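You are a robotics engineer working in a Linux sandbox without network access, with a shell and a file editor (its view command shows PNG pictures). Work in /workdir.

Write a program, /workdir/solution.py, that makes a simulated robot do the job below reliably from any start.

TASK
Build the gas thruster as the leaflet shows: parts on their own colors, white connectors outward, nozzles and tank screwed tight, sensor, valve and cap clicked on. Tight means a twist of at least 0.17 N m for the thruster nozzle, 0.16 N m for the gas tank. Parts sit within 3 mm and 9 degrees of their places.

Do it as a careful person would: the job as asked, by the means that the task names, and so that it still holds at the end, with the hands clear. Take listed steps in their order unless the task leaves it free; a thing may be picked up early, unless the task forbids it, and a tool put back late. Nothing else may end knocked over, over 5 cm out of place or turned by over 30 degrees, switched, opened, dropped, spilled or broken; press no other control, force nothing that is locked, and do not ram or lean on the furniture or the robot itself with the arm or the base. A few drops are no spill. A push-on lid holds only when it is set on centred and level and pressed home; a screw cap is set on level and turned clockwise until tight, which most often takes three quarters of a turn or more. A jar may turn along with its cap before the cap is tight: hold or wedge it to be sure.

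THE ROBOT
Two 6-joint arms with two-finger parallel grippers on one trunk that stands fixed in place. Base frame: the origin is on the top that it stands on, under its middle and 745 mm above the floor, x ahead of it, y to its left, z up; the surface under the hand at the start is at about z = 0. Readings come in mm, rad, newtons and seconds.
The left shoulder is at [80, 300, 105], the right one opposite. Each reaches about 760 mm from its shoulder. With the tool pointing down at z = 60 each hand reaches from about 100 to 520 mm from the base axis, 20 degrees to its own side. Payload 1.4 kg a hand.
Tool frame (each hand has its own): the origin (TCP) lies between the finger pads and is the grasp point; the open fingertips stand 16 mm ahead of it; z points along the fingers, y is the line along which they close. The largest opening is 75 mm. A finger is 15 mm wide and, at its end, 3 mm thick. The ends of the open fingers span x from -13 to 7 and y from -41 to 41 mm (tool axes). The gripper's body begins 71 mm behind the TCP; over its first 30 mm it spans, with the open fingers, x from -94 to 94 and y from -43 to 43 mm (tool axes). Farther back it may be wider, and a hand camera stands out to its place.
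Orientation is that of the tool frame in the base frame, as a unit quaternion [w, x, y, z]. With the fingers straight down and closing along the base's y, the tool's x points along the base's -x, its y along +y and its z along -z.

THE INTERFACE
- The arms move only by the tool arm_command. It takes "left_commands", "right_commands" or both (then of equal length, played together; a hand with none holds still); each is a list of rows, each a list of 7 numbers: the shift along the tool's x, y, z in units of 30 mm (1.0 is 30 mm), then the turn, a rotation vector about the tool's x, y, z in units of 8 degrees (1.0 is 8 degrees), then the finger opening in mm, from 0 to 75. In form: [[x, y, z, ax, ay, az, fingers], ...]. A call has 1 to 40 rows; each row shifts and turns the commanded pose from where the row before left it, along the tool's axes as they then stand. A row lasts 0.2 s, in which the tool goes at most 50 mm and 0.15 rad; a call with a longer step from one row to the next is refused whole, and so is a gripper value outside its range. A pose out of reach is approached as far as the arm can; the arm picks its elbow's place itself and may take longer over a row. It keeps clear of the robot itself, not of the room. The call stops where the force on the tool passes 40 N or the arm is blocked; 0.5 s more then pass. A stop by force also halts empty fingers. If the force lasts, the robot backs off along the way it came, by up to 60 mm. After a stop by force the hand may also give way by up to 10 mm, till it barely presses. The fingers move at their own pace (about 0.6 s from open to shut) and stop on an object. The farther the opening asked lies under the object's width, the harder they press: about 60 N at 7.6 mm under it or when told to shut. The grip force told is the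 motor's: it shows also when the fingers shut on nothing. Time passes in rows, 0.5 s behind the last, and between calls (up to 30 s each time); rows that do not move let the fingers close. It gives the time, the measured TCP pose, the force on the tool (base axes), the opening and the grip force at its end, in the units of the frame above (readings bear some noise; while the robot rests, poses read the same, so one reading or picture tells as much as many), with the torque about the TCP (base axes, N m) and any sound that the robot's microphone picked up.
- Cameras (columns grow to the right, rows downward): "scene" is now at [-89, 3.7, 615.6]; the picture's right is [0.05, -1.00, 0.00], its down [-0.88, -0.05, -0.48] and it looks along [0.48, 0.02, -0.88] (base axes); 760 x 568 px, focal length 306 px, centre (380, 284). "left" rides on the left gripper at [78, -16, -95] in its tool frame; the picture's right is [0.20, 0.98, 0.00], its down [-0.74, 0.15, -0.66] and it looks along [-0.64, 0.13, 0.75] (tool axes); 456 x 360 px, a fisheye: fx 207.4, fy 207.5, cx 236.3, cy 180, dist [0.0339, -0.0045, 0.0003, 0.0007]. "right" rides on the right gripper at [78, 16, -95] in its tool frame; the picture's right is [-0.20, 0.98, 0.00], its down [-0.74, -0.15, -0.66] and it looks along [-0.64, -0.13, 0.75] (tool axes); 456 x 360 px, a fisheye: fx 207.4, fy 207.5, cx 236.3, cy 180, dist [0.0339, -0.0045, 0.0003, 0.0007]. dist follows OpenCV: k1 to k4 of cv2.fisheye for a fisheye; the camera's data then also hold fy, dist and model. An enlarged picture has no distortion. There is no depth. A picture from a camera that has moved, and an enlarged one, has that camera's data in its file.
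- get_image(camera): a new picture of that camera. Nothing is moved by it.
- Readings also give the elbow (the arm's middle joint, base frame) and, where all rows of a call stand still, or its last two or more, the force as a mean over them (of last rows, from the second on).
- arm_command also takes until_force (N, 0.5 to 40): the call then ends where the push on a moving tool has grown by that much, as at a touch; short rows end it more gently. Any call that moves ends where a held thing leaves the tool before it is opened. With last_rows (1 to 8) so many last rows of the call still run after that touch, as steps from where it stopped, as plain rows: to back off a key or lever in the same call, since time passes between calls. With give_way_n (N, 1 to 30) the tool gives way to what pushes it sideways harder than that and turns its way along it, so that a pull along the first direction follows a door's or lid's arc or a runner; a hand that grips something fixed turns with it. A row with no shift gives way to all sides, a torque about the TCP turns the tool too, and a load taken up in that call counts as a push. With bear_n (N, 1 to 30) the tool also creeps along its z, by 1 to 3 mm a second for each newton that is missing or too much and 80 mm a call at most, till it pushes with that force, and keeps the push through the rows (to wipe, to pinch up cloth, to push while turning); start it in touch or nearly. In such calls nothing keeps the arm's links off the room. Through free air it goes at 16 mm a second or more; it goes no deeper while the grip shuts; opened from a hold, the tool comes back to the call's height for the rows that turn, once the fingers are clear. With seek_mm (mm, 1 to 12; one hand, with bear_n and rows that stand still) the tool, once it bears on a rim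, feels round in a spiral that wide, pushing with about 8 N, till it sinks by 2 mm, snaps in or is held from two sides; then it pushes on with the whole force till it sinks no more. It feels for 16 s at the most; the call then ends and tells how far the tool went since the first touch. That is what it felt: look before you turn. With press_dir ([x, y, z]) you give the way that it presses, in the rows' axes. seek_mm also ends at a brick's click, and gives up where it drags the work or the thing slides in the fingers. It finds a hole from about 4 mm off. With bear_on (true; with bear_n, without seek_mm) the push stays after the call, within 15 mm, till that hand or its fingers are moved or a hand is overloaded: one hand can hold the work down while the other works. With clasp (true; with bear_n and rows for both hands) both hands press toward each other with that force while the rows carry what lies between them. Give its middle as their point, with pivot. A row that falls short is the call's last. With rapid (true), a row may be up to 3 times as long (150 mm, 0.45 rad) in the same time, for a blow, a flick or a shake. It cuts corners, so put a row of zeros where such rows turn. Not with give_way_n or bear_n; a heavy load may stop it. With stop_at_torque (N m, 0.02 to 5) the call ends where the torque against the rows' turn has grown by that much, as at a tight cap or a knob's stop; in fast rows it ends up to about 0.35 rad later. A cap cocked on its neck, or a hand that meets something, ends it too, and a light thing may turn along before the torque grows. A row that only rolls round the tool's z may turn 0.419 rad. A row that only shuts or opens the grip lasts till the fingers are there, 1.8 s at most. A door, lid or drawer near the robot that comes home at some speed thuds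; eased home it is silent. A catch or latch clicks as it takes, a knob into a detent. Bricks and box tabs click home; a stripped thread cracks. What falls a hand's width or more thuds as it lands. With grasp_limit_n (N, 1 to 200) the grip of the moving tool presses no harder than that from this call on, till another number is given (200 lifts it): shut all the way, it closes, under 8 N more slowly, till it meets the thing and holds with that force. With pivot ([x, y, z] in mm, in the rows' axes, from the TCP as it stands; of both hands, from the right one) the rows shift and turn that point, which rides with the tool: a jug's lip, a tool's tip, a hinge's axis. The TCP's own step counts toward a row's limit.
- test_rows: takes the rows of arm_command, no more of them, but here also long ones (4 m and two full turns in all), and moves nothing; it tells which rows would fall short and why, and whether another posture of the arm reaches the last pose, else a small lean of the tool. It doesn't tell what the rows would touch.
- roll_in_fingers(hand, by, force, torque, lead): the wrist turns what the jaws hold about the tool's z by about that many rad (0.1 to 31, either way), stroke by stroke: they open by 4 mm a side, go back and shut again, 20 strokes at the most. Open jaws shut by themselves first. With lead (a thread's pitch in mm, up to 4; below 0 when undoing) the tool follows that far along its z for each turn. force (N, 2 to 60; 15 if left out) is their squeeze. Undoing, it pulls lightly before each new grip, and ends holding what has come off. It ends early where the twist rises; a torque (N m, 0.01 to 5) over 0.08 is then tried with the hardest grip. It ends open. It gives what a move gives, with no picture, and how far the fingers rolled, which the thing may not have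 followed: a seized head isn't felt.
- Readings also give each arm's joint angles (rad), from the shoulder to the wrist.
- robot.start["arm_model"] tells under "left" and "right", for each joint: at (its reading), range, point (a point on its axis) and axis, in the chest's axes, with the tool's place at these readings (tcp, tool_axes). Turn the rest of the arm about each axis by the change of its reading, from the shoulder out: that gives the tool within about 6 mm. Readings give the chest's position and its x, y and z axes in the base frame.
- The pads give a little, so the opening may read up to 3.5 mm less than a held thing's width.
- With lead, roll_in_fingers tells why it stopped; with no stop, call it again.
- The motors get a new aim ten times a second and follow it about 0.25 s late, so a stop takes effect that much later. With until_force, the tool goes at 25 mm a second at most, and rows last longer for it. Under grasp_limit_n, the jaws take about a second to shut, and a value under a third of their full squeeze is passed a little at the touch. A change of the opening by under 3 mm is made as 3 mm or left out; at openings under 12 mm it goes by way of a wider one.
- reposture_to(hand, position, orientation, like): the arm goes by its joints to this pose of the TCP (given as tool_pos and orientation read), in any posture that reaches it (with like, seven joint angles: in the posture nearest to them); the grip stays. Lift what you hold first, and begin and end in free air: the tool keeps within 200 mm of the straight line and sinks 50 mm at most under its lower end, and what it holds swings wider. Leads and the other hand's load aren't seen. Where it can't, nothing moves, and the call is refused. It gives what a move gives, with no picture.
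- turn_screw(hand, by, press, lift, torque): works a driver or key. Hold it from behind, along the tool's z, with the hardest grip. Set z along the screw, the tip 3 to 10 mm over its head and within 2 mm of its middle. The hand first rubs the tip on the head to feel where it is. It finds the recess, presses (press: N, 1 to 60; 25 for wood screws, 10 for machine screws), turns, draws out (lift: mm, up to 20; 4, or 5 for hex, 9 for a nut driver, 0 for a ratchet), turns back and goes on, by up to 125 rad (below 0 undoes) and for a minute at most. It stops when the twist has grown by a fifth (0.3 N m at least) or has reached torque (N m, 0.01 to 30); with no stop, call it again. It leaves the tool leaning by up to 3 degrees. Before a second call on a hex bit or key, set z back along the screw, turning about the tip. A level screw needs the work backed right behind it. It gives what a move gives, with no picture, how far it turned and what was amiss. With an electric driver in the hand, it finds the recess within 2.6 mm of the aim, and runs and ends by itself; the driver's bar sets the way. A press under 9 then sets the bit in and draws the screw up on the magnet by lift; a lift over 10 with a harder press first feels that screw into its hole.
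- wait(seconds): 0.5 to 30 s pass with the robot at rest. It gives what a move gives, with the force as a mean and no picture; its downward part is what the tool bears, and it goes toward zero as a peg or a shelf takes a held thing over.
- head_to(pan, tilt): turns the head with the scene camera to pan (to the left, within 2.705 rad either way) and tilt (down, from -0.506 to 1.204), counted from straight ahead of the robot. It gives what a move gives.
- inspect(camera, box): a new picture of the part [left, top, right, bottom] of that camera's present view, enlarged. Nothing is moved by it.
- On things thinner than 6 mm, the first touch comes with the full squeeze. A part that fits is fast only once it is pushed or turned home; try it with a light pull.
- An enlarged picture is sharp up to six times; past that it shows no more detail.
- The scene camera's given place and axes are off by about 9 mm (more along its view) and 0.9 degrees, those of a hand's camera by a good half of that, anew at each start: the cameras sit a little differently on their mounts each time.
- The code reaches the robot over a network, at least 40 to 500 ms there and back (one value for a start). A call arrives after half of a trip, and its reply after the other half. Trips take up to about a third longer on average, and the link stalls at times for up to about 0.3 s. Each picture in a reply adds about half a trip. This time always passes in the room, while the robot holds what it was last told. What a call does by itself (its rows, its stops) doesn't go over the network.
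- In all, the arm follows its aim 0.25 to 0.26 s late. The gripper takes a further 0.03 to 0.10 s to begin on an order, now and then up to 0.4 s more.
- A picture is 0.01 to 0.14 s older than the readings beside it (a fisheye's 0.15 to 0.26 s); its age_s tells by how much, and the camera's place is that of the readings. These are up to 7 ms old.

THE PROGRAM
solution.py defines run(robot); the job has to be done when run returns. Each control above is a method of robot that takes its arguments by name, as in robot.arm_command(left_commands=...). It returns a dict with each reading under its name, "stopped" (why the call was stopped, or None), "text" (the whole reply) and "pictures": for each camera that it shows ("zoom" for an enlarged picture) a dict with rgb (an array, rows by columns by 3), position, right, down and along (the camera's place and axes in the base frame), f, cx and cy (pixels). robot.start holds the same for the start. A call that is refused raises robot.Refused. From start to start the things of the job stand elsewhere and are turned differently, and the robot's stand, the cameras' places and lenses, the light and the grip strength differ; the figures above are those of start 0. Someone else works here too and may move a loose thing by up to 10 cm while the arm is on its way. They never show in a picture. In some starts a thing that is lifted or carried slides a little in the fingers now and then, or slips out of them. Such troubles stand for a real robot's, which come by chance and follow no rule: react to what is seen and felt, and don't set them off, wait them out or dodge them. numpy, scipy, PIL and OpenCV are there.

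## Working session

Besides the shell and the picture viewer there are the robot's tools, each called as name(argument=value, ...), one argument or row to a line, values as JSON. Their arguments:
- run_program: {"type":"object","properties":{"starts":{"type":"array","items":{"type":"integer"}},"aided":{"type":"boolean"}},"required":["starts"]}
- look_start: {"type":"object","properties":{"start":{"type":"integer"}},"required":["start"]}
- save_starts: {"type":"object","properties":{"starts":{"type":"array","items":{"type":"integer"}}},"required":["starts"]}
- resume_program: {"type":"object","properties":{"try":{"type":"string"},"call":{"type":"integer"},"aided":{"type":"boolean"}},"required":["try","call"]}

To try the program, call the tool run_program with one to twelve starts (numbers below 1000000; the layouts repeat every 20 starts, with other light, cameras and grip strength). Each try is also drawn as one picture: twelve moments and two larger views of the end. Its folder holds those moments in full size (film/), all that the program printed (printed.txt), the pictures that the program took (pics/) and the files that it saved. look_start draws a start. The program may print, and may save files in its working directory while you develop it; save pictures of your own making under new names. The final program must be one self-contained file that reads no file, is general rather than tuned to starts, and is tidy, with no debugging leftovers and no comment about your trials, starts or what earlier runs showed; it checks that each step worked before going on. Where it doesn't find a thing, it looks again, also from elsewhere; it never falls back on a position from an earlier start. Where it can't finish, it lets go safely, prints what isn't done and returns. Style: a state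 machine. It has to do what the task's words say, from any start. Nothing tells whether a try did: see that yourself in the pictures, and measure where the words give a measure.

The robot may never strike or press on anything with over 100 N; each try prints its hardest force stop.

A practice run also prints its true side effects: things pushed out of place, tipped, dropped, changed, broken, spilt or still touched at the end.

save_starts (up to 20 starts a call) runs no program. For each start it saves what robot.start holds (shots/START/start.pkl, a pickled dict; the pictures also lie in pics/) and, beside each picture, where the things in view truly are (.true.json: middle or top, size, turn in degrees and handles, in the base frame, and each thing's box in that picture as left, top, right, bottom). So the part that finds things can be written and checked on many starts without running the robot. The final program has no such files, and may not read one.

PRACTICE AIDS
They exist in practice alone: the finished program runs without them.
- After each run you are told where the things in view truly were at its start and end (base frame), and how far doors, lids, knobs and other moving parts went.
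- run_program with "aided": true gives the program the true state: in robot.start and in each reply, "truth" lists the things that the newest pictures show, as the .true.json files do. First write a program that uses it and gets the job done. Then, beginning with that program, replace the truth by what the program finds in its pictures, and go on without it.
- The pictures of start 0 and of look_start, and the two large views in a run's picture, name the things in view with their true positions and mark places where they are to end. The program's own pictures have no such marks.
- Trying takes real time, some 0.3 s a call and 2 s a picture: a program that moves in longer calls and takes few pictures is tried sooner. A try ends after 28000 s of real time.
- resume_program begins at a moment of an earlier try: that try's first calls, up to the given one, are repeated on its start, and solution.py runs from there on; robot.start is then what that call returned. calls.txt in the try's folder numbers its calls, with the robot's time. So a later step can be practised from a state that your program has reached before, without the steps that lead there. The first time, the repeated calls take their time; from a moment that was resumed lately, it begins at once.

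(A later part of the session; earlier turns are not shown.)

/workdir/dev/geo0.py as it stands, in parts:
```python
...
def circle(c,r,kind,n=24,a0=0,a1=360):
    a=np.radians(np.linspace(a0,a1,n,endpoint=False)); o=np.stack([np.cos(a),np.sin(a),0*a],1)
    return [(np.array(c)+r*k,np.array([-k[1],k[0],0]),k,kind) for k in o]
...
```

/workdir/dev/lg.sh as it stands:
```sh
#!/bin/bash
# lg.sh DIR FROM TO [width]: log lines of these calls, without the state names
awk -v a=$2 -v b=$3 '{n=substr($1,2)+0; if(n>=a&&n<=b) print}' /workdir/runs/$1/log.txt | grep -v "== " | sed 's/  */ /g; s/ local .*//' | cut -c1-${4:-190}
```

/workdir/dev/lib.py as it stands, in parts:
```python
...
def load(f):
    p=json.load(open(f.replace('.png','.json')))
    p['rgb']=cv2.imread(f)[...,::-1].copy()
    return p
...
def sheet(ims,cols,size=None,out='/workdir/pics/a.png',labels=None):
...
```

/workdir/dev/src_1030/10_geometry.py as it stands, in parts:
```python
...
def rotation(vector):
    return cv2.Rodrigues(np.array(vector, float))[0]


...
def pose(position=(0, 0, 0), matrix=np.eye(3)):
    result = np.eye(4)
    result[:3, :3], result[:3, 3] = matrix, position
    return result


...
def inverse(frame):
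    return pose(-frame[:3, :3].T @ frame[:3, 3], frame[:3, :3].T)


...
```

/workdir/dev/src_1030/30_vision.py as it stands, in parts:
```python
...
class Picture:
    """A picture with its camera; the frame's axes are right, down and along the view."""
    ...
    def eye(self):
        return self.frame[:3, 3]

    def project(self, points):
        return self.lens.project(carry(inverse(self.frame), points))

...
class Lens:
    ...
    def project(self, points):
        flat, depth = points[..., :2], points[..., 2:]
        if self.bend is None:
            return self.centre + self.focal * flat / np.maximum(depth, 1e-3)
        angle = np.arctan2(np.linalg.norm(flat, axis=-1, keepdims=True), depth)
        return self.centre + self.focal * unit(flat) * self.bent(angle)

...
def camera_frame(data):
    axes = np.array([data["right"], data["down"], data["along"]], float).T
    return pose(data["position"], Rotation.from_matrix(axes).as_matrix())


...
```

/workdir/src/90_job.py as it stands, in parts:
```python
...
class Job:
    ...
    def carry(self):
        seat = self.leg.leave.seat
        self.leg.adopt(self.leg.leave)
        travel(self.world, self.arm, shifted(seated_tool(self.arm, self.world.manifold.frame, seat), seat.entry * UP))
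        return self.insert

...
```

```bash
cd /workdir; dev/lg.sh 034_start125 150 262 230; echo; dev/lg.sh 034_start130 100 135 230
```

```text
[153 235s] check r manifold s0.87 n382 moved [ 0.01 -0.46 -0.12]
[154 235s] check_seat s0.82 n83 [ 0.1 0.15 -0.25 0.05 -0.84 0.53]
[155 239s] plan_leg 2.9s blue coil l tilt-36 lev14 spin180 slant at[-19. 100.] c7.3 -> l tilt-36 lev14 spin180 at[250. 60.] c2.4 STOP
[158 249s] check l manifold s0.82 n399 moved [-2.35 2.95 0.54]
[161 254s] check l manifold s0.72 n386 moved [-2.66 2.78 0.73]
[164 258s] check l manifold s0.84 n510 moved [-1.17 0.74 0.34]
[167 263s] check l manifold s0.71 n398 moved [-0.04 0.37 0. ]
[170 268s] check l manifold s0.83 n518 moved [ 0.23 -0.31 -0.05]
[173 273s] check l manifold s0.81 n446 moved [-0.17 -0.06 0.05]
[176 277s] check l manifold s0.84 n473 moved [-0.07 0.06 0.03]
[179 282s] check l manifold s0.79 n457 moved [ 0.19 -0.03 -0.06]
[181 288s] plan_leg 3.0s blue coil l tilt-45 lev20 spin180 slant at[-31. 100.] c6.6 -> l tilt-45 lev20 spin180 at[220. 90.] c3.1 STOP
[184 301s] check l blue coil s0.81 n123 moved [-0.29 -0.63 0.07]
[194 314s] * arm_command {} stopped in row 1 (left hand): the force on the tool passed its limit at 43 N (the readings are from after the stop); the commanded pose is now the mea {}
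[194 314s] TROUBLE the left arm stopped: stopped in row 1 (left hand): the force on the tool passed its limit at 43 N (the readings are from after the stop); the commanded pose is now the measured one 
[201 329s] find_manifold True s0.90 n596 (array([ 224.56, -159.84, 20.88]), np.float64(128.0))
[201 329s] plan_leg 3.1s blue coil l tilt-45 lev14 spin180 tips at[-31. 99.] c6.0 -> l tilt-45 lev14 spin180 tips at[220. 90.] c4.6 STOP
[204 343s] check l blue coil s0.74 n93 moved [-0.02 0.03 -0.11]
[214 355s] unsettled [-2.53 0.43 4.31 0.36 1. -0.63] lead [ 17.13 -5.35 -19.72 -1.2 -3.09 2.17] q [ 2.7 0.3 2.23 1. 2.16 -0.78] F [-4.6 14. 23. ] Tz -1.12 time_s: 355.2 left_tool_pos: [-54.9, 114.8, 21.8] left_orientation: [0.125,
[214 355s] TROUBLE the blue coil or something by it is in the way of the fingers 
[219 369s] found scene blue coil(-31,100) m0.82
[219 369s] plan_leg 3.2s blue coil l tilt-45 lev20 spin180 slant at[-31. 100.] c12.6 -> l tilt-45 lev20 spin180 at[220. 90.] c3.1 STOP
[222 384s] check l blue coil s0.81 n123 moved [ 0.07 -0.62 0.11]
[232 397s] unsettled [-1.07 1.82 2.25 0.81 -0.1 -0.8 ] lead [ 16.44 -7.5 -17.14 -2.19 -1.07 3.12] q [ 2.78 0.09 2.5 0.76 2.26 -1.11] F [-3.5 19.6 31. ] Tz -1.56 time_s: 396.6 left_tool_pos: [-47.6, 112.6, 21.5] left_orientation: [
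[233 398s] close_on gap 23.4 grip vs plan [ 0. -0. 5.9]
[236 402s] check_load blue coil s0.89 n88 gap 23.4 change [ 1.59 -0.46 0.91 -0.56 0.47 1.99]
[237 410s] go off [-37.49 -34.56 39.25 -2.33 10.6 -2.66] dq [ 0.07 -0.05 -0.25 0.25 -0.18 0.02] known True rows 26 F [0.4 0.2 0.8] Tz -0.01
[237 410s] [-59. 118. 87.] [ 2.86 -0.07 2.32 1.08 2.2 -1.09]
[237 410s] [-69. 120. 94.] [ 2.86 -0.09 2.27 1.11 2.16 -1.09]
[237 410s] [-87. 125. 112.] [ 2.86 -0.13 2.17 1.16 2.07 -1.09]
[237 410s] [-102. 132. 133.] [ 2.86 -0.17 2.06 1.21 1.98 -1.09]
[237 410s] [-115. 141. 157.] [ 2.86 -0.21 1.96 1.27 1.89 -1.09]
[237 410s] [-125. 152. 183.] [ 2.86 -0.25 1.86 1.32 1.8 -1.09]
[237 410s] [-131. 165. 212.] [ 2.86 -0.29 1.75 1.37 1.71 -1.09]
[237 410s] [-134. 179. 241.] [ 2.86 -0.33 1.65 1.42 1.62 -1.09]
[237 410s] [-133. 187. 256.] [ 2.86 -0.35 1.6 1.45 1.57 -1.09]
[237 410s] [-125. 172. 256.] [ 2.78 -0.35 1.6 1.45 1.57 -1.11]
[237 410s] [-105. 144. 257.] [ 2.63 -0.35 1.6 1.45 1.57 -1.15]
[237 410s] [-81. 120. 258.] [ 2.48 -0.35 1.6 1.45 1.57 -1.18]
[237 410s] [-53. 99. 259.] [ 2.33 -0.35 1.6 1.45 1.57 -1.22]
[237 410s] [-23. 83. 260.] [ 2.18 -0.35 1.6 1.45 1.57 -1.26]
[237 410s] [ 10. 71. 261.] [ 2.03 -0.35 1.6 1.45 1.57 -1.29]
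[237 410s] [ 44. 64. 262.] [ 1.88 -0.35 1.6 1.45 1.57 -1.33]
[237 410s] [ 79. 63. 263.] [ 1.73 -0.35 1.6 1.45 1.57 -1.37]
[237 410s] [ 97. 64. 264.] [ 1.66 -0.35 1.6 1.45 1.57 -1.38]
[237 410s] [104. 56. 249.] [ 1.66 -0.33 1.66 1.4 1.62 -1.38]
[237 410s] [118. 45. 219.] [ 1.66 -0.29 1.77 1.31 1.71 -1.38]
[237 410s] [131. 39. 189.] [ 1.66 -0.25 1.88 1.22 1.8 -1.38]
[237 410s] [145. 38. 159.] [ 1.66 -0.21 1.99 1.12 1.89 -1.38]
[237 410s] [158. 42. 131.] [ 1.66 -0.17 2.1 1.03 1.98 -1.38]
[237 410s] [170. 50. 105.] [ 1.66 -0.13 2.21 0.94 2.07 -1.38]
[237 410s] [182. 63. 82.] [ 1.66 -0.09 2.32 0.84 2.16 -1.38]
[237 410s] [193. 80. 63.] [ 1.66 -0.05 2.43 0.75 2.25 -1.38]
[237 410s] [198. 90. 55.] [ 1.66 -0.03 2.49 0.7 2.3 -1.38]
[237 410s] TROUBLE the left arm fell short 
[240 418s] go off [ 26.93 -3.66 -53.57 -0.25 -0.19 -0.59] dq [ 0.03 0.01 0.23 -0.24 0. 0.02] known True rows 25 F [ 1.3 -0.3 -0.9] Tz -0.02
[240 418s] [157. 57. 95.] [ 1.74 -0.09 2.23 0.98 2.11 -1.35]
[240 418s] [165. 63. 97.] [ 1.7 -0.1 2.23 0.99 2.1 -1.32]
[240 418s] [178. 74. 102.] [ 1.63 -0.13 2.22 1.01 2.08 -1.27]
[240 418s] [191. 86. 107.] [ 1.56 -0.15 2.21 1.02 2.06 -1.21]
[240 418s] [202. 99. 112.] [ 1.48 -0.18 2.2 1.04 2.04 -1.16]
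[240 418s] [212. 112. 116.] [ 1.41 -0.2 2.19 1.06 2.01 -1.1 ]
[240 418s] [220. 126. 121.] [ 1.34 -0.23 2.18 1.08 1.99 -1.04]
[240 418s] [227. 140. 125.] [ 1.27 -0.26 2.17 1.09 1.97 -0.99]
[240 418s] [233. 154. 130.] [ 1.2 -0.28 2.16 1.11 1.94 -0.93]
[240 418s] [237. 168. 134.] [ 1.12 -0.31 2.15 1.13 1.92 -0.87]
[240 418s] [240. 182. 138.] [ 1.05 -0.34 2.14 1.15 1.9 -0.82]
[240 418s] [241. 196. 142.] [ 0.98 -0.36 2.13 1.16 1.88 -0.76]
[240 418s] [242. 210. 146.] [ 0.91 -0.39 2.12 1.18 1.85 -0.7 ]
[240 418s] [241. 222. 150.] [ 0.83 -0.42 2.11 1.2 1.83 -0.65]
[240 418s] [239. 235. 154.] [ 0.76 -0.44 2.1 1.22 1.81 -0.59]
[240 418s] [236. 246. 158.] [ 0.69 -0.47 2.09 1.23 1.79 -0.54]
[240 418s] [233. 257. 162.] [ 0.62 -0.5 2.08 1.25 1.76 -0.48]
[240 418s] [228. 267. 165.] [ 0.54 -0.52 2.07 1.27 1.74 -0.42]
[240 418s] [223. 276. 169.] [ 0.47 -0.55 2.06 1.29 1.72 -0.37]
[240 418s] [217. 284. 173.] [ 0.4 -0.57 2.05 1.3 1.7 -0.31]
[240 418s] [211. 291. 177.] [ 0.33 -0.6 2.04 1.32 1.67 -0.25]
[240 418s] [205. 297. 181.] [ 0.25 -0.63 2.03 1.34 1.65 -0.2 ]
[240 418s] [199. 302. 184.] [ 0.18 -0.65 2.02 1.36 1.63 -0.14]
[240 418s] [192. 306. 188.] [ 0.11 -0.68 2.01 1.37 1.6 -0.08]
[240 418s] [185. 310. 192.] [ 0.04 -0.71 2. 1.39 1.58 -0.03]
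[240 418s] [182. 311. 194.] [ 0. -0.72 2. 1.4 1.57 0. ]
[240 418s] TROUBLE the left arm fell short 
[244 422s] find_manifold True s0.90 n594 (array([ 224.54, -160.39, 20.88]), np.float64(128.0))
[248 436s] sink to -9 () {} calls 1 foot [-0.81 -0.36 0.81] lead [ 0.98 1.37 -7.58] F [-1.9 0.7 8.4] Tz -0.11
[252 441s] check l blue coil s0.92 n116 moved [-0.51 -1.33 -1.31]
[253 446s] plan_leg 0.2s blue coil l tilt27 lev20 spin0 at[281. 214.] c2.2 -> l tilt27 lev20 spin0 at[ 298. -182.] c7.3 SEAT
[256 451s] check l blue coil s0.94 n103 moved [ 0.3 -0.36 0.03]
[260 458s] close_on gap 23.4 grip vs plan [-0.62 -0. -0.89]

[102 120s] check l manifold s0.98 n462 moved [-0.01 -0.02 -0.02]
[103 120s] check_seat s0.90 n79 [ 0.14 0.11 -0.45 -0.54 0.59 -0.52]
[104 123s] plan_leg 0.6s green coil l tilt9 lev20 spin180 at[ 95. -77.] c2.0 -> l tilt9 lev20 spin180 at[168. 163.] c3.0 SEAT
[107 132s] check l green coil s0.75 n114 moved [ 0.65 -0.45 0.36]
[118 142s] unsettled [ 1.27 0.79 2.74 -0.07 -0.11 0.03] lead [ -8.95 -4.47 -18.46 0.44 0.5 -0.31] q [ 1.5 0.45 1.63 1.14 1.43 -1.68] F [-0.1 -0.6 0.8] Tz 0.01 time_s: 141.9 left_tool_pos: [105.8, -62.2, 32.6] left_orientation: [-0
[119 143s] close_on gap 23.2 grip vs plan [-0.11 0. 2.22]
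[122 146s] check_load green coil s0.74 n73 gap 23.2 change [-1.74 -0.34 1.33 -0.26 2.59 -0.5 ]
[123 153s] go off [ 6.71 3.87 17.19 -0.02 -0.17 0.05] dq [-0.04 0. -0.07 0.06 -0. -0.04] known True rows 29 F [-0.2 -0.7 -0.4] Tz 0.03
[123 153s] [106. -72. 88.] [ 1.48 0.4 1.46 1.36 1.43 -1.7 ]
[123 153s] [106. -72. 103.] [ 1.48 0.35 1.47 1.35 1.43 -1.7 ]
[123 153s] [105. -70. 134.] [ 1.48 0.24 1.5 1.33 1.44 -1.7 ]
[123 153s] [105. -65. 164.] [ 1.48 0.14 1.52 1.31 1.44 -1.7 ]
[123 153s] [104. -57. 193.] [ 1.48 0.04 1.55 1.29 1.44 -1.7 ]
[123 153s] [103. -52. 208.] [ 1.48 -0.02 1.56 1.27 1.44 -1.7 ]
[123 153s] [109. -47. 205.] [ 1.47 -0.02 1.58 1.27 1.45 -1.64]
[123 153s] [119. -35. 199.] [ 1.44 -0.04 1.61 1.27 1.46 -1.54]
[123 153s] [128. -23. 193.] [ 1.41 -0.06 1.64 1.26 1.47 -1.44]
[123 153s] [137. -11. 187.] [ 1.38 -0.07 1.67 1.26 1.48 -1.34]
[123 153s] [144. 2. 182.] [ 1.36 -0.09 1.7 1.25 1.5 -1.23]
[123 153s] [150. 14. 176.] [ 1.33 -0.1 1.73 1.25 1.51 -1.13]
[123 153s] [155. 26. 171.] [ 1.3 -0.12 1.76 1.24 1.52 -1.03]
[123 153s] [159. 38. 165.] [ 1.27 -0.14 1.8 1.23 1.53 -0.92]
[123 153s] [163. 50. 160.] [ 1.25 -0.15 1.83 1.23 1.54 -0.82]
[123 153s] [165. 61. 155.] [ 1.22 -0.17 1.86 1.22 1.55 -0.72]
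[123 153s] [167. 72. 150.] [ 1.19 -0.18 1.89 1.22 1.56 -0.62]
[123 153s] [168. 82. 144.] [ 1.17 -0.2 1.92 1.21 1.57 -0.51]
[123 153s] [169. 92. 139.] [ 1.14 -0.22 1.95 1.21 1.59 -0.41]
[123 153s] [169. 102. 134.] [ 1.11 -0.23 1.98 1.2 1.6 -0.31]
[123 153s] [169. 110. 129.] [ 1.08 -0.25 2.01 1.2 1.61 -0.21]
[123 153s] [168. 119. 124.] [ 1.06 -0.26 2.04 1.19 1.62 -0.1 ]
[123 153s] [168. 126. 119.] [ 1.03 -0.28 2.08 1.19 1.63 0. ]
[123 153s] [167. 133. 114.] [ 1. -0.3 2.11 1.18 1.64 0.1 ]
[123 153s] [166. 140. 109.] [ 0.98 -0.31 2.14 1.18 1.65 0.21]
[123 153s] [165. 146. 104.] [ 0.95 -0.33 2.17 1.17 1.67 0.31]
[123 153s] [165. 152. 98.] [ 0.92 -0.34 2.2 1.17 1.68 0.41]
[123 153s] [164. 157. 93.] [ 0.89 -0.36 2.23 1.16 1.69 0.51]
[123 153s] [164. 162. 88.] [ 0.87 -0.38 2.26 1.16 1.7 0.62]
[123 153s] [164. 164. 85.] [ 0.85 -0.38 2.28 1.15 1.71 0.67]
[123 153s] TROUBLE the left arm fell short 
[128 158s] find_manifold True s0.97 n491 (array([237.93, 193.68, 20.87]), np.float64(169.0))
[133 169s] sink to -9 () {} calls 1 foot [ 0.22 0.06 -2.14] lead [-0.76 0.57 -5.54] F [ 0.7 -0.3 3.5] Tz 0.0
```

```bash
cd /workdir; sed -n 184,245p runs/034_start125/calls.txt | cut -c1-150 | tr '\n' ';'; ls runs/034_start125/film; dev/lg.sh 034_start123 290 460 260 | grep -v "^\[[0-9]* [0-9]*s\] \["
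```

```text
184 301.5 s inspect;185 302.9 s reposture_to;186 304.3 s arm_command;187 305.8 s arm_command;188 306.9 s arm_command;189 307.9 s arm_command;190 309.0 s arm_command;191 310.0 s arm_command;192 311.1 s arm_command;193 312.2 s arm_command;194 313.5 s arm_command;195 314.6 s reposture_to;196 316.0 s arm_command;197 318.5 s arm_command;198 327.5 s arm_command;199 328.6 s arm_command;200 328.9 s get_image;201 329.5 s inspect;202 334.1 s reposture_to;203 342.6 s arm_command;204 342.9 s inspect;205 344.3 s reposture_to;206 346.0 s arm_command;207 347.6 s arm_command;208 348.8 s arm_command;209 349.8 s arm_command;210 350.9 s arm_command;211 351.9 s arm_command;212 353.0 s arm_command;213 354.1 s arm_command;214 355.2 s arm_command;215 356.4 s reposture_to;216 357.6 s arm_command;217 360.1 s arm_command;218 368.6 s arm_command;219 369.1 s inspect;220 375.1 s reposture_to;221 384.1 s arm_command;222 384.4 s inspect;223 386.0 s reposture_to;224 387.7 s arm_command;225 389.1 s arm_command;226 390.1 s arm_command;227 391.2 s arm_command;228 392.3 s arm_command;229 393.4 s arm_command;230 394.4 s arm_command;231 395.5 s arm_command;232 396.6 s arm_command;233 398.5 s arm_command;234 400.0 s arm_command;235 401.9 s arm_command;236 402.2 s inspect;237 409.6 s arm_command;238 410.7 s reposture_to;239 411.8 s arm_command;240 418.2 s arm_command;241 419.3 s reposture_to;242 421.8 s arm_command;243 422.1 s get_image;244 422.7 s inspect;245 431.4 s arm_command;00_0s.png
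01_39s.png
02_105s.png
03_168s.png
04_263s.png
05_389s.png
06_583s.png
07_727s.png
08_901s.png
09_1109s.png
10_1446s.png
11_1751s.png
[290 349s] check_load green coil s0.54 n64 gap 32.1 change [ 0.08 0.07 0.05 -0.32 0.63 -0.02]
[291 349s] check r manifold s0.92 n508 moved [ 0.51 -0.34 -0.09]
[297 359s] sink to -7.0 () {'first': 8} calls 4 foot [-0.36 0.25 -0.98] lead [-0.42 0.01 -3.76] F [ 1.3 -0.2 4. ] Tz 0.06
[301 363s] check r manifold s0.88 n565 moved [ 0.02 -0.4 -0.06]
[302 363s] check_seat s0.61 n69 [ 0.48 0.39 -0.82 0.38 0.05 0.19]
[303 368s] plan_leg 3.2s blue coil r tilt-27 lev14 spin180 at[ 151. -242.] c2.0 -> r tilt-27 lev14 spin180 at[160. -90.] c1.6 STOP
[306 378s] check r blue coil s0.94 n122 moved [ 1.05 -0.87 0.11]
[316 389s] unsettled [-2.02 3.06 9.18 -0.19 -0.17 0.05] lead [ 12.42 -18.46 -24.7 0.36 0.61 -0.08] q [ 1.25 -0.09 2.5 1.15 1.83 -0.64] F [-0.2 -0.2 -0.2] Tz -0.01 time_s: 388.9 left_tool_pos: [191.2, 300.4, 196.6] left_orientation: [0.229, 0.001, 0.973, -0.001
[316 389s] TROUBLE the blue coil or something by it is in the way of the fingers 
[321 398s] found scene blue coil(152,-242) m0.80 nozzle(462,-165) m0.87 -nozzle
[329 398s] found scene nozzle(307,97) m0.75 -nozzle
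[351 436s] found scene blue coil(152,-242) m0.95 nozzle(462,-165) m0.88 -blue coil -nozzle
[370 458s] found scene nozzle(463,-165) m0.88 -nozzle
[378 458s] found scene nozzle(307,97) m0.75 -nozzle
[382 458s] found right nozzle(392,-613) m0.78 -nozzle
[385 458s] found right sensor(371,64) m0.87 -sensor
[386 458s] found right valve(381,-131) m0.76 -valve
[388 458s] found right sensor(373,64) m0.90 nozzle(303,92) m0.83 -nozzle -sensor
[389 458s] found right valve(382,-131) m0.76 -valve
[395 458s] found right sensor(374,65) m0.92 -sensor
[396 458s] found right valve(382,-131) m0.76 -valve
[397 458s] found right nozzle(393,-614) m0.81 collar(381,-804) m0.78 -nozzle
[397 458s] plan_leg 3.3s blue coil r tilt-18 lev20 spin90 across slant at[ 152. -242.] c7.0 -> r tilt-18 lev20 spin90 across at[ 327. -463.] c7.5 SEAT
[400 497s] check r blue coil s0.95 n144 moved [-0.47 -0.13 -0.03]
[405 504s] close_on FAILED: the blue coil did not come between the fingers 
[405 504s] TROUBLE the blue coil did not come between the fingers 
[410 511s] found scene blue coil(151,-244) m0.80
[410 511s] plan_leg 3.3s blue coil r tilt-45 lev20 spin180 at[ 151. -244.] c3.8 -> r tilt-45 lev20 spin180 at[250. -90.] c3.1 STOP
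[412 523s] go off [-0.26 0.23 9.66 0.17 0.1 -0.46] dq [-0. -0.03 -0.02 0.04 -0. 0. ] known False rows 21 F [-1.7 0.4 2.2] Tz -0.09
[413 523s] check r blue coil s0.85 n129 moved [0.65 0.56 0.17]
[424 535s] unsettled [-1.78 4.81 8.92 -0.32 -0.03 0.1 ] lead [ 10.9 -20.29 -24.37 0.92 0.17 -0.24] q [ 1.35 0.26 2.38 1.25 1.93 -0.44] F [-0.2 1.1 1.4] Tz -0.05 time_s: 534.8 left_tool_pos: [190.6, 300.8, 196.1] left_orientation: [0.228, -0.001, 0.974, 0.0] le
[424 535s] TROUBLE the blue coil or something by it is in the way of the fingers 
[429 544s] found scene blue coil(151,-244) m0.64
[429 544s] plan_leg 3.6s blue coil r tilt-27 lev14 spin180 slant at[ 151. -244.] c5.3 -> r tilt-27 lev14 spin180 at[160. -90.] c1.7 STOP
[432 555s] check r blue coil s0.93 n120 moved [ 0.1 -0.08 0.36]
[436 562s] close_on gap 23.5 grip vs plan [-0.37 -0. -0.64]
[439 565s] check_load blue coil s0.65 n58 gap 23.5 change [ 0.9 -0.62 -0.18 0.97 -0.33 -1.31]
[440 570s] * arm_command {} None {'the right forearm leant on something, up to 10 N': ''}
[443 574s] sink to -9 () {} calls 1 foot [ 2.59 0.68 -0.2 ] lead [-1.29 -1.65 -6.52] F [-0.5 0.5 5.1] Tz -0.01
[446 579s] * arm_command {} None {'the right forearm leant on something, up to 4 N': ''}
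[447 579s] check r blue coil s0.85 n111 moved [ 0.17 -0.89 1.46]
[448 586s] plan_leg 0.3s blue coil r tilt9 lev20 spin0 at[163. -90.] c1.4 -> r tilt9 lev20 spin0 at[ 327. -462.] c3.0 SEAT
[451 590s] check r blue coil s0.97 n139 moved [ 0.29 -0.35 0.2 ]
[455 596s] close_on gap 23.5 grip vs plan [-0.35 0. -0.44]
[458 600s] check_load blue coil s0.90 n78 gap 23.5 change [-1.2 -0.54 -0.53 0.35 -0.84 0.36]
[460 605s] check_load blue coil s0.82 n72 gap 23.5 change [-0.02 -0.07 0.18 -0.17 0.03 0.25]
```

View /workdir/runs/034_start125/film.png

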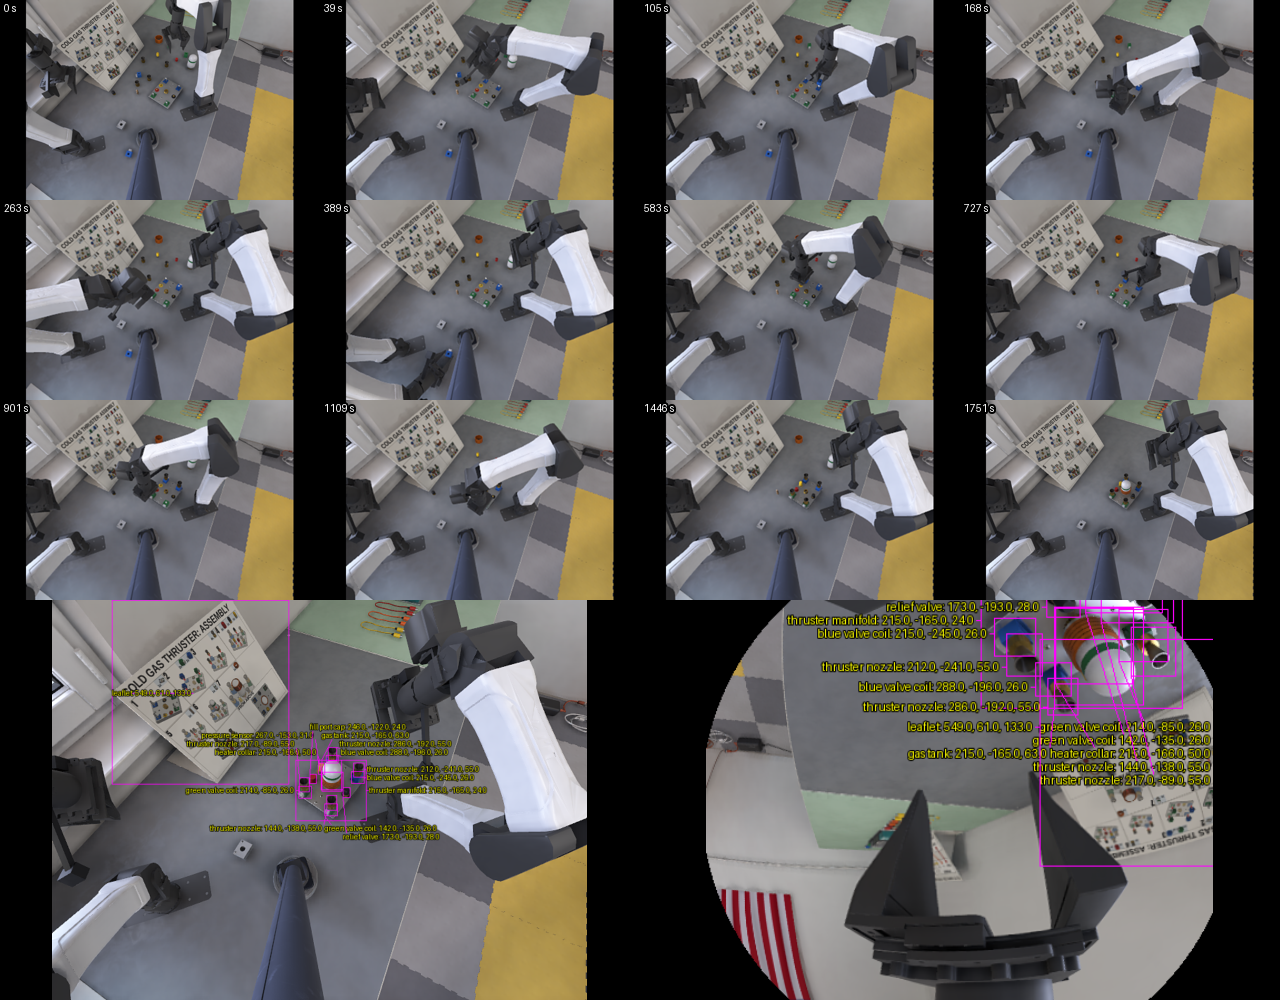

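```bash
cd /workdir; cat dev/lib.py | head -60; cat dev/d4.py | head -60; cat src/40_kinematics.py | sed -n 1,75p
```

```text
import glob,sys,json,pickle,os
for _f in sorted(glob.glob('/workdir/src/*.py')): exec(compile(open(_f).read(),_f,'exec'))
np.set_printoptions(precision=2,suppress=True,linewidth=170)
def load(f):
    p=json.load(open(f.replace('.png','.json')))
    p['rgb']=cv2.imread(f)[...,::-1].copy()
    return p
def overlay(pic,items,S=2,blockers=()):
    im=cv2.resize(np.clip(pic.rgb,0,255).astype(np.uint8),None,fx=S,fy=S,interpolation=cv2.INTER_CUBIC)
    for shape,frame in items:
        P,N,C,u,st=pic.trace(shape,frame,blockers)
        if len(u)==0: continue
        off,s=find_edges(pic,u,unit(st),C,3)
        for a,o,k in zip(u,off,s):
            cv2.circle(im,tuple(np.int32(a*S)),1,(255,0,255) if abs(o)<1.2 and k>.015 else (0,255,255),-1)
    return im
def sheet(ims,cols,size=None,out='/workdir/pics/a.png',labels=None):
    size=size or max(ims[0].shape[:2]); rows=(len(ims)+cols-1)//cols
    h=max(int(im.shape[0]*size/max(im.shape[:2])) for im in ims)
    W=np.zeros((rows*h,cols*size,3),np.uint8)
    for k,im in enumerate(ims):
        s=size/max(im.shape[:2]); im=cv2.resize(im,(int(im.shape[1]*s),int(im.shape[0]*s)),interpolation=cv2.INTER_AREA)
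        if labels: cv2.putText(im,str(labels[k]),(3,14),0,.5,(255,255,0),1)
        W[(k//cols)*h:,(k%cols)*size:][:im.shape[0],:im.shape[1]]=im
    cv2.imwrite(out,W[...,::-1])
class _Stop(Exception): pass
def _fetch(self):
    w,arm=self.world,self.arm
    out=np.sign(arm.chain.foot[1])*arm.chain.axes[0,2]
    for n,q in enumerate([[-0.2*out,0.3,1.3,1.1,1.57,0],[-0.8*out,0.2,1.9,0.3,1.2,1.2],[0.3*out,-0.3,1.9,1.2,1.9,-1.5],[-1.3*out,-0.1,1.8,1.0,1.57,0]]):
        try: go(w,arm,np.array(q))
        except Trouble as e: print(e); continue
        c=arm.forward(arm.joints)[1][3]
        p=w.rig.head.look(c,300); im=np.uint8(255*(np.clip(p.rgb,0,255)/255)**.6)[...,::-1].copy()
        for x,y,z,r in limb_balls(arm):
            if r<5: continue
            u=p.project(np.array([x,y,z])); loc=carry(inverse(p.frame),(x,y,z))
            ring_=np.array([x,y,z])+r*np.array([np.cos(a)*unit(np.cross(np.array([x,y,z])-p.eye,(1,0,0.1)))+np.sin(a)*unit(np.cross(np.array([x,y,z])-p.eye,np.cross(np.array([x,y,z])-p.eye,(1,0,0.1)))) for a in np.linspace(0,6.28,24)])
            cv2.polylines(im,[np.int32(p.project(ring_))],True,(0,255,0),1)
        cv2.imwrite(f'balls{n}.png',im)
    raise _Stop
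Job.fetch=_fetch
def run(robot):
    try: Job(robot).run()
    except _Stop: pass
# ---------------------------------------------------------------- kinematics

JOINTS = [0, 1, 3, 4, 5, 6]  # the readings that belong to real joints
STRAIGHT_ELBOW = 0.3
MASSES = np.array([1.4, 1.45, 0.4, 0.9])  # kg: upper arm, forearm, wrist, hand
MASS_PLACES = np.array([[0, 0.5, 0.5, 0, 0, 0, 0], [0, 0, 0.35, 0.65, 0, 0, 0],
                        [0, 0, 0, 0, 1, 0, 0], [0, 0, 0, 0, 0, 0.7, 0.3]])  # from the joints and the TCP


class Chain:
    """An arm's joints as the robot's model gives them; all methods take stacks of postures."""

    def __init__(self, start, hand):
        model = start["arm_model"][hand]
        chest = pose(start["chest position"], np.array(start["chest axes"]).T)
        self.zero, self.range = np.array(model["at"])[JOINTS], np.array(model["range"])[JOINTS]
        self.range[2, 0] = STRAIGHT_ELBOW
        self.points = carry(chest, model["point"])[JOINTS]
        self.axes = unit(np.array(model["axis"])[JOINTS] @ chest[:3, :3].T)
        self.tool = chest @ pose(model["tcp"], Rotation.from_matrix(
            np.array(model["tool_axes"]).T).as_matrix())
        self.foot = self.points[0] * (1, 1, 0)
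        self.screws = np.zeros((6, 4, 4))
        self.screws[:, :3, :3] = np.cross(np.eye(3), self.axes[:, None])
        self.screws[:, :3, 3] = np.cross(self.points, self.axes)

    def forward(self, joints):
        """The tool's pose, and each joint's point and axis."""
        turns = (joints - self.zero)[..., None, None]
        steps = np.eye(4) + np.sin(turns) * self.screws + (1 - np.cos(turns)) * (self.screws @ self.screws)
        for index in range(1, 6):
            steps[..., index, :, :] = steps[..., index - 1, :, :] @ steps[..., index, :, :]
        points = (steps[..., :3, :3] @ self.points[..., None])[..., 0] + steps[..., :3, 3]
        axes = (steps[..., :3, :3] @ self.axes[..., None])[..., 0]
        return steps[..., 5, :, :] @ self.tool, points, axes

    def solve(self, targets, seed=None):
        """Joints for tool poses, and by how much each misses its pose."""
        wrists = (targets @ inverse(self.tool) @ [*self.points[5], 1])[:, :3] - self.foot
        joints = np.tile([0.0, 0.6, 1.4, 0.9, math.pi / 2, 0.0] if seed is None else seed, (len(targets), 1))
        joints[:, 0] = np.arctan2(wrists[:, 1], wrists[:, 0]) * self.axes[0, 2]
        live, miss = np.arange(len(targets)), np.zeros(len(targets))
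        for _ in range(20):
            tools, points, axes = self.forward(joints[live])
            turn = rotation_vector(targets[live, :3, :3] @ tools[:, :3, :3].transpose(0, 2, 1))
            error = np.hstack([targets[live, :3, 3] - tools[:, :3, 3], 200 * turn])
            gains = np.concatenate([np.cross(axes, tools[:, None, :3, 3] - points), 200 * axes], 2)
            step = np.linalg.solve(gains @ gains.transpose(0, 2, 1) + 30 * np.eye(6),
                                   gains @ error[..., None])[..., 0]
            joints[live] += step / np.maximum(1, np.abs(step).max(1, keepdims=True) / 0.5)
            joints[:, 2], joints[:, 5] = np.maximum(joints[:, 2], STRAIGHT_ELBOW), wrap(joints[:, 5])
            miss[live] = np.linalg.norm(error, axis=1)
            live = live[miss[live] > 0.05]
            if len(live) == 0:
                break
        return joints, miss

    def room(self, joints):
        """How many rad the joint is from its limit that is nearest to one."""
        return np.minimum(joints - self.range[:, 0], self.range[:, 1] - joints).min(-1)

    def loads(self, joints):
        """The torque of the arm's own weight about each joint, in N m."""
        tool, points, axes = self.forward(joints)
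        centres = MASS_PLACES @ np.concatenate([points, tool[..., None, :3, 3]], -2)
        moments = np.cross(centres[..., None, :, :] - points[..., None, :], -9.81e-3 * MASSES[:, None] * UP)
        return np.einsum("jm,...jmk,...jk->...j", np.arange(6)[:, None] <= [1, 2, 3, 5], moments, axes)


class Belief:
    """A Kalman filter over named groups of unknowns."""

    def __init__(self):
        self.slots, self.mean, self.covariance = {}, np.zeros(0), np.zeros((0, 0))
```

View /workdir/runs/034_start125/film/05_389s.png

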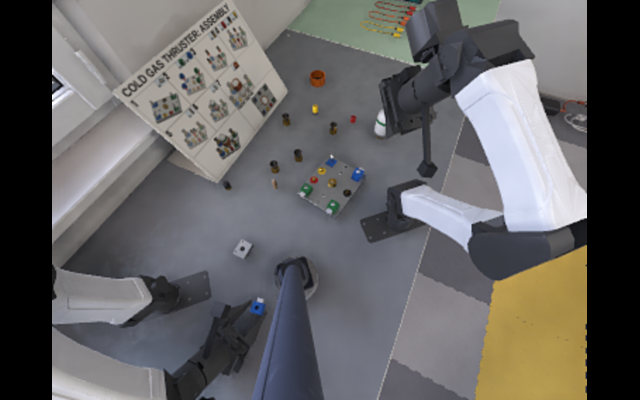

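```bash
cd /workdir; cat > /tmp/pole.py <<'E'
exec(open('/workdir/dev/lib.py').read())
ims=[]
for f in ['start0/pics/000_scene.png','runs/034_start125/pics/000_scene.png','runs/034_start130/pics/000_scene.png','runs/034_start129/pics/000_scene.png']:
    d=load(f); p=Picture(d); im=d['rgb'].copy(); print(d['position'],d['along'])
    for x in range(-150,101,50):
        for y in range(-100,101,50):
            u=p.project(np.array([x,y,0.])); cv2.circle(im,tuple(np.int32(u)),2,(255,0,0) if x or y else (0,255,0),-1)
    for z in (0,40,200,400):
        r=48 if z<=40 else 30
        cv2.polylines(im,[np.int32(p.project(np.array([[-90+r*np.cos(a),r*np.sin(a),z] for a in np.linspace(0,6.28,24)])))],True,(255,255,0),1)
    ims.append(im[268:,200:600])
sheet(ims,2,700)
E
python3 /tmp/pole.py; grep -n "fixtures\|pole" -r src src_old dev/*.py | head
```

```text
[-89.0, 3.7, 615.6] [0.4774, 0.0246, -0.8783]
[-93.9, -21.7, 614.3] [0.4382, -0.1441, -0.8872]
[-90.3, 9.3, 615.0] [0.4654, 0.0622, -0.8829]
[-80.9, -17.2, 625.9] [0.5783, -0.1261, -0.806]
src/60_world.py:67:        self.fixtures = [column(48, 0, 40, (-90, 0)), column(30, 0, 700, (-90, 0))]  # the head's pole
src/60_world.py:127:        return self.fixtures + [bulk.at(thing.frame) for thing in self.things for bulk in thing.kind.bulks
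src_old/60_world.py:54:        self.fixtures = [column(48, 0, 40, (-90, 0)), column(30, 0, 700, (-90, 0))]
src_old/60_world.py:89:        bulks = self.fixtures + self.clutter
dev/pk.py:10:        b=[x.at(w.leaflet.frame) for x in LEAFLET.bulks]+w.fixtures
dev/self1.py:4:pole=G[:,2:4].min(1); other=G[:,4:].min(1)
dev/self1.py:5:print('pole'); 
dev/self1.py:7:    k=(pole>=lo)&(pole<lo+10)&(other>pole+30); k2=(other>=lo)&(other<lo+10)&(pole>other+30); print(lo,k.sum(),ok[k].sum(),'  other',k2.sum(),ok[k2].sum())
dev/self1.py:15:        print(round(pole[i]),round(other[i]),'tcp',T[:3,3].round(),'cam',b[-1,:3].round(),'body',b[-6,:3].round(),q,t[t.find('short'):][:90].replace('\n',' '))
dev/self4.py:7:    print(round(x),'own',round(g[1]),'pole',round(g[2:4].min()),'oth',round(g[4:].min()),'tcp',T[:3,3].round(),'cam',B[-1,:3].round(),'body',B[-6,:3].round(),'j4',B[7,:3].round(),t[t.find('short by'):][:32])
```

View /workdir/pics/a.png

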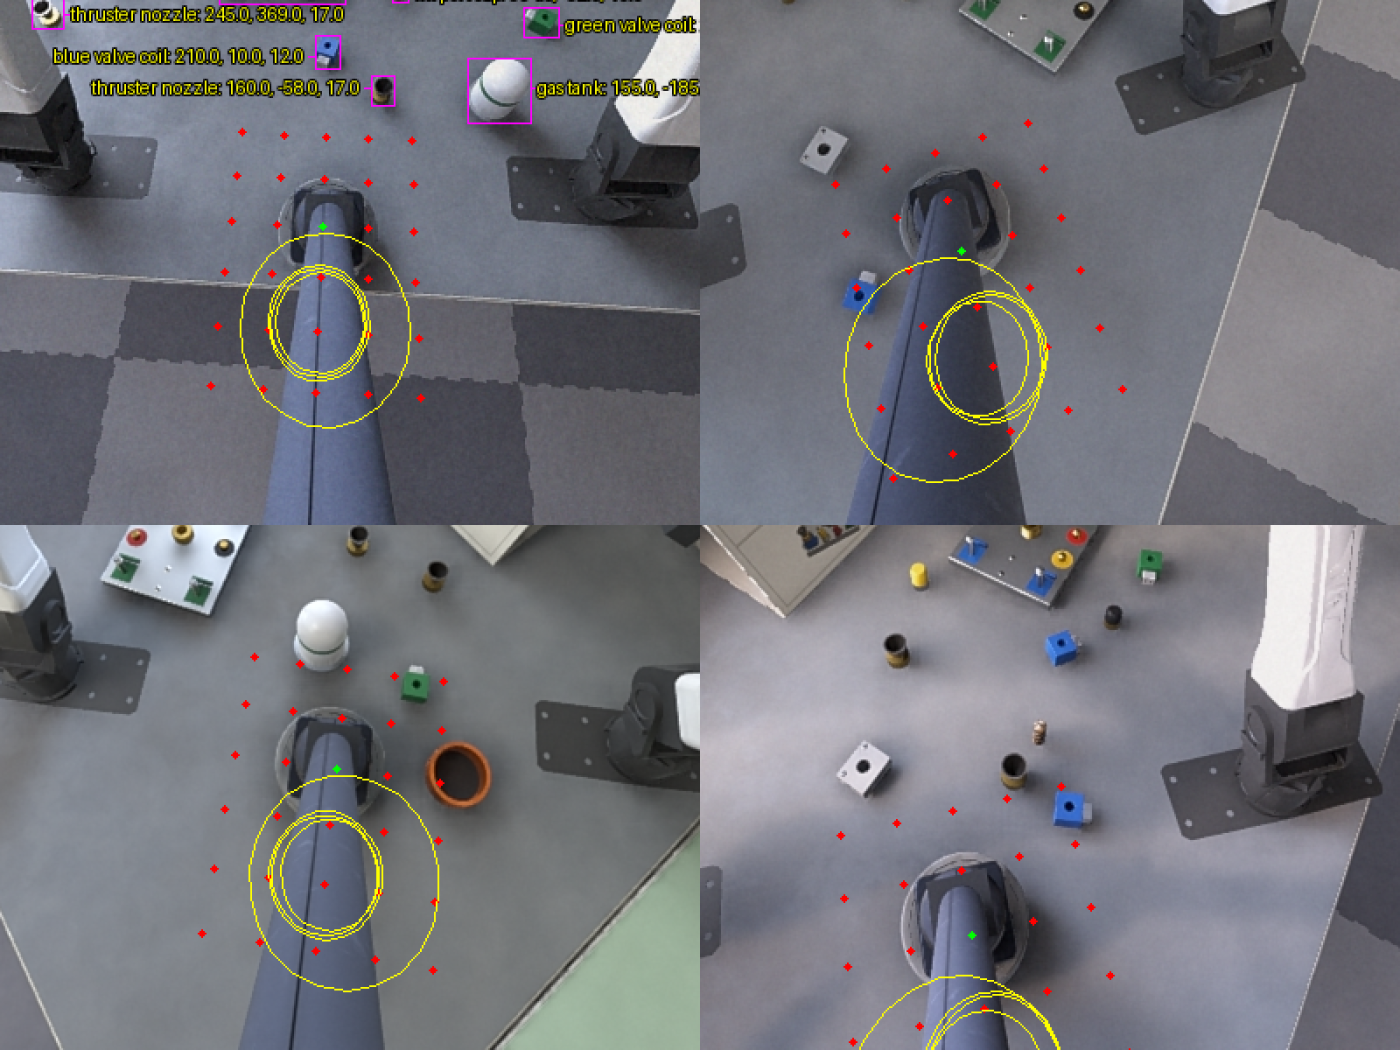

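```bash
cd /workdir; grep -n "class Bulk" -A45 src/20_shapes.py; python3 - <<'E'
import json,glob
for f in sorted(glob.glob('/workdir/shots/9/**/*scene.true.json',recursive=True))[:1]:
    t=json.load(open(f)); 
    for x in (t if isinstance(t,list) else t.get('things',t)): print(str(x)[:200])
E
cat > /tmp/pole.py <<'E'
exec(open('/workdir/dev/lib.py').read())
import re
L=pose(matrix=rotation((0,-math.radians(23),0)))
ims=[]
c=[]
for f in glob.glob('runs/03[34]*/pics/*_zoom.json')+glob.glob('runs/03[34]*/pics/*_left.json')+glob.glob('runs/03[34]*/pics/*_right.json'):
    d=json.load(open(f))
    if d['position'][2]>500: continue
    F=camera_frame(d); l=Lens(d); loc=carry(inverse(F),np.array([[0,0,0.],[-60,0,150]])); u=l.project(loc)
    if (loc[:,2]>30).all() and (u>20).all() and (u[:,0]<436).all() and (u[:,1]<2*d['cy']-20).all(): c.append((np.linalg.norm(loc[0]),f))
c.sort(); print(len(c))
for _,f in c[::max(1,len(c)//40)][:9]:
    d=load(f.replace('.json','.png')); p=Picture(d); im=np.uint8(255*(d['rgb']/255.)**.6); print(f,d['position'])
    for z,r,T in [(0,55,np.eye(4)),(40,40,np.eye(4))]+[(z,22,L) for z in (60,120,200,300,400,500)]:
        cv2.polylines(im,[np.int32(p.project(carry(T,np.array([[r*np.cos(a),r*np.sin(a),z] for a in np.linspace(0,6.28,24)]))))],True,(255,255,0),1)
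    ims.append(im)
sheet(ims,3,456)
E
python3 /tmp/pole.py
```

```text
172:class Bulk:
173-    """Room that a thing takes up: a box whose upright edges are grown by a radius."""
174-    frame: np.ndarray
175-    half: np.ndarray
176-    radius: float = 0.0
177-
178-    def at(self, frame):
179-        return Bulk(frame @ self.frame, self.half, self.radius)
180-
181-    def distance(self, points):
182-        x, y, z = np.moveaxis(np.abs((points - self.frame[:3, 3]) @ self.frame[:3, :3]) - self.half, -1, 0)
183-        return corner_distance(corner_distance(x, y) - self.radius, z)
184-
185-
186-def corner_distance(first, second):
187-    outside = np.sqrt(np.maximum(first, 0) ** 2 + np.maximum(second, 0) ** 2)
188-    return outside + np.minimum(np.maximum(first, second), 0)
189-
190-
191-def box(low, high):
192-    low, high = np.array(low, float), np.array(high, float)
193-    return Bulk(pose((low + high) / 2), (high - low) / 2)
194-
195-
196-def column(radius, low, high, centre=(0, 0)):
197-    return Bulk(pose((*centre, (low + high) / 2)), np.array([0, 0, (high - low) / 2]), radius)
198-
199-
{'name': 'thruster manifold', 'centre': [386.0, -145.0, 24.0], 'size': [160.0, 130.0, 47.0], 'yaw': -42.0, 'tilt': 0, 'foot_top_z': [0.0, 47.0], 'box': [349, 202, 424, 271]}
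{'name': 'blue valve coil', 'centre': [231.0, -144.0, 12.0], 'size': [33.0, 24.0, 24.0], 'yaw': -80.0, 'tilt': 0, 'foot_top_z': [0.0, 24.0], 'box': [396, 279, 413, 296]}
{'name': 'blue valve coil', 'centre': [70.0, -109.0, 12.0], 'size': [33.0, 24.0, 24.0], 'yaw': -109.0, 'tilt': 0, 'foot_top_z': [0.0, 24.0], 'box': [402, 351, 419, 367]}
{'name': 'green valve coil', 'centre': [308.0, -263.0, 12.0], 'size': [33.0, 24.0, 24.0], 'yaw': 158.0, 'tilt': 0, 'foot_top_z': [0.0, 24.0], 'box': [437, 241, 449, 258]}
{'name': 'green valve coil', 'centre': [487.0, -409.0, 12.0], 'size': [33.0, 24.0, 24.0], 'yaw': -62.0, 'tilt': 0, 'foot_top_z': [0.0, 24.0], 'box': [463, 182, 477, 196]}
{'name': 'bronze filter', 'centre': [144.0, -96.0, 18.0], 'size': [12.0, 12.0, 36.0], 'yaw': 174.0, 'tilt': 0, 'foot_top_z': [0.0, 36.0], 'box': [391, 320, 398, 331]}
{'name': 'heater collar', 'centre': [525.0, -330.0, 14.0], 'size': [56.0, 56.0, 28.0], 'yaw': -20.0, 'tilt': 0, 'foot_top_z': [0.0, 28.0], 'box': [428, 172, 450, 194]}
{'name': 'thruster nozzle', 'centre': [260.0, 27.0, 17.0], 'size': [24.0, 24.0, 34.0], 'yaw': 42.0, 'tilt': 0, 'foot_top_z': [0.0, 34.0], 'box': [321, 283, 334, 300]}
{'name': 'thruster nozzle', 'centre': [114.0, -64.0, 17.0], 'size': [24.0, 24.0, 34.0], 'yaw': -169.0, 'tilt': 0, 'foot_top_z': [0.0, 34.0], 'box': [378, 335, 390, 351]}
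{'name': 'thruster nozzle', 'centre': [592.0, -202.0, 17.0], 'size': [24.0, 24.0, 34.0], 'yaw': -74.0, 'tilt': 0, 'foot_top_z': [0.0, 34.0], 'box': [384, 166, 393, 182]}
{'name': 'thruster nozzle', 'centre': [642.0, -271.0, 17.0], 'size': [24.0, 24.0, 34.0], 'yaw': -51.0, 'tilt': 0, 'foot_top_z': [0.0, 34.0], 'box': [402, 151, 411, 166]}
{'name': 'gas tank', 'centre': [721.0, -239.0, 49.0], 'size': [56.0, 56.0, 98.0], 'yaw': 153.0, 'tilt': 0, 'foot_top_z': [0.0, 98.0], 'box': [380, 116, 398, 152]}
{'name': 'pressure sensor', 'centre': [347.0, -8.0, 17.0], 'size': [18.0, 18.0, 33.0], 'yaw': -144.0, 'tilt': 0, 'foot_top_z': [0.0, 33.0], 'box': [332, 251, 341, 265]}
{'name': 'relief valve', 'centre': [254.0, -204.0, 14.0], 'size': [18.0, 18.0, 28.0], 'yaw': -172.0, 'tilt': 0, 'foot_top_z': [0.0, 28.0], 'box': [422, 267, 431, 279]}
{'name': 'fill port cap', 'centre': [562.0, -149.0, 10.0], 'size': [18.0, 18.0, 19.0], 'yaw': 69.0, 'tilt': 0, 'foot_top_z': [0.0, 19.0], 'box': [369, 182, 376, 192]}
{'name': 'leaflet', 'centre': [549.0, 58.0, 133.0], 'size': [420.0, 193.0, 265.0], 'yaw': -46.0, 'tilt': 0, 'foot_top_z': [0.0, 265.0], 'box': [164, 58, 371, 279]}
71
runs/034_start126/pics/306_zoom.json [147.8, 174.4, 179.1]
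runs/034_start126/pics/320_zoom.json [145.9, 176.5, 179.4]
runs/033_start106/pics/318_zoom.json [145.7, 174.3, 184.3]
runs/033_start106/pics/334_zoom.json [146.7, 179.3, 182.0]
runs/034_start126/pics/325_zoom.json [220.5, -8.5, 199.5]
runs/034_start126/pics/946_zoom.json [178.0, 141.7, 195.4]
runs/033_start106/pics/812_zoom.json [179.2, 153.7, 197.1]
runs/033_start106/pics/726_zoom.json [228.6, 106.1, 198.5]
runs/033_start102/pics/795_zoom.json [224.9, 144.3, 195.4]
```

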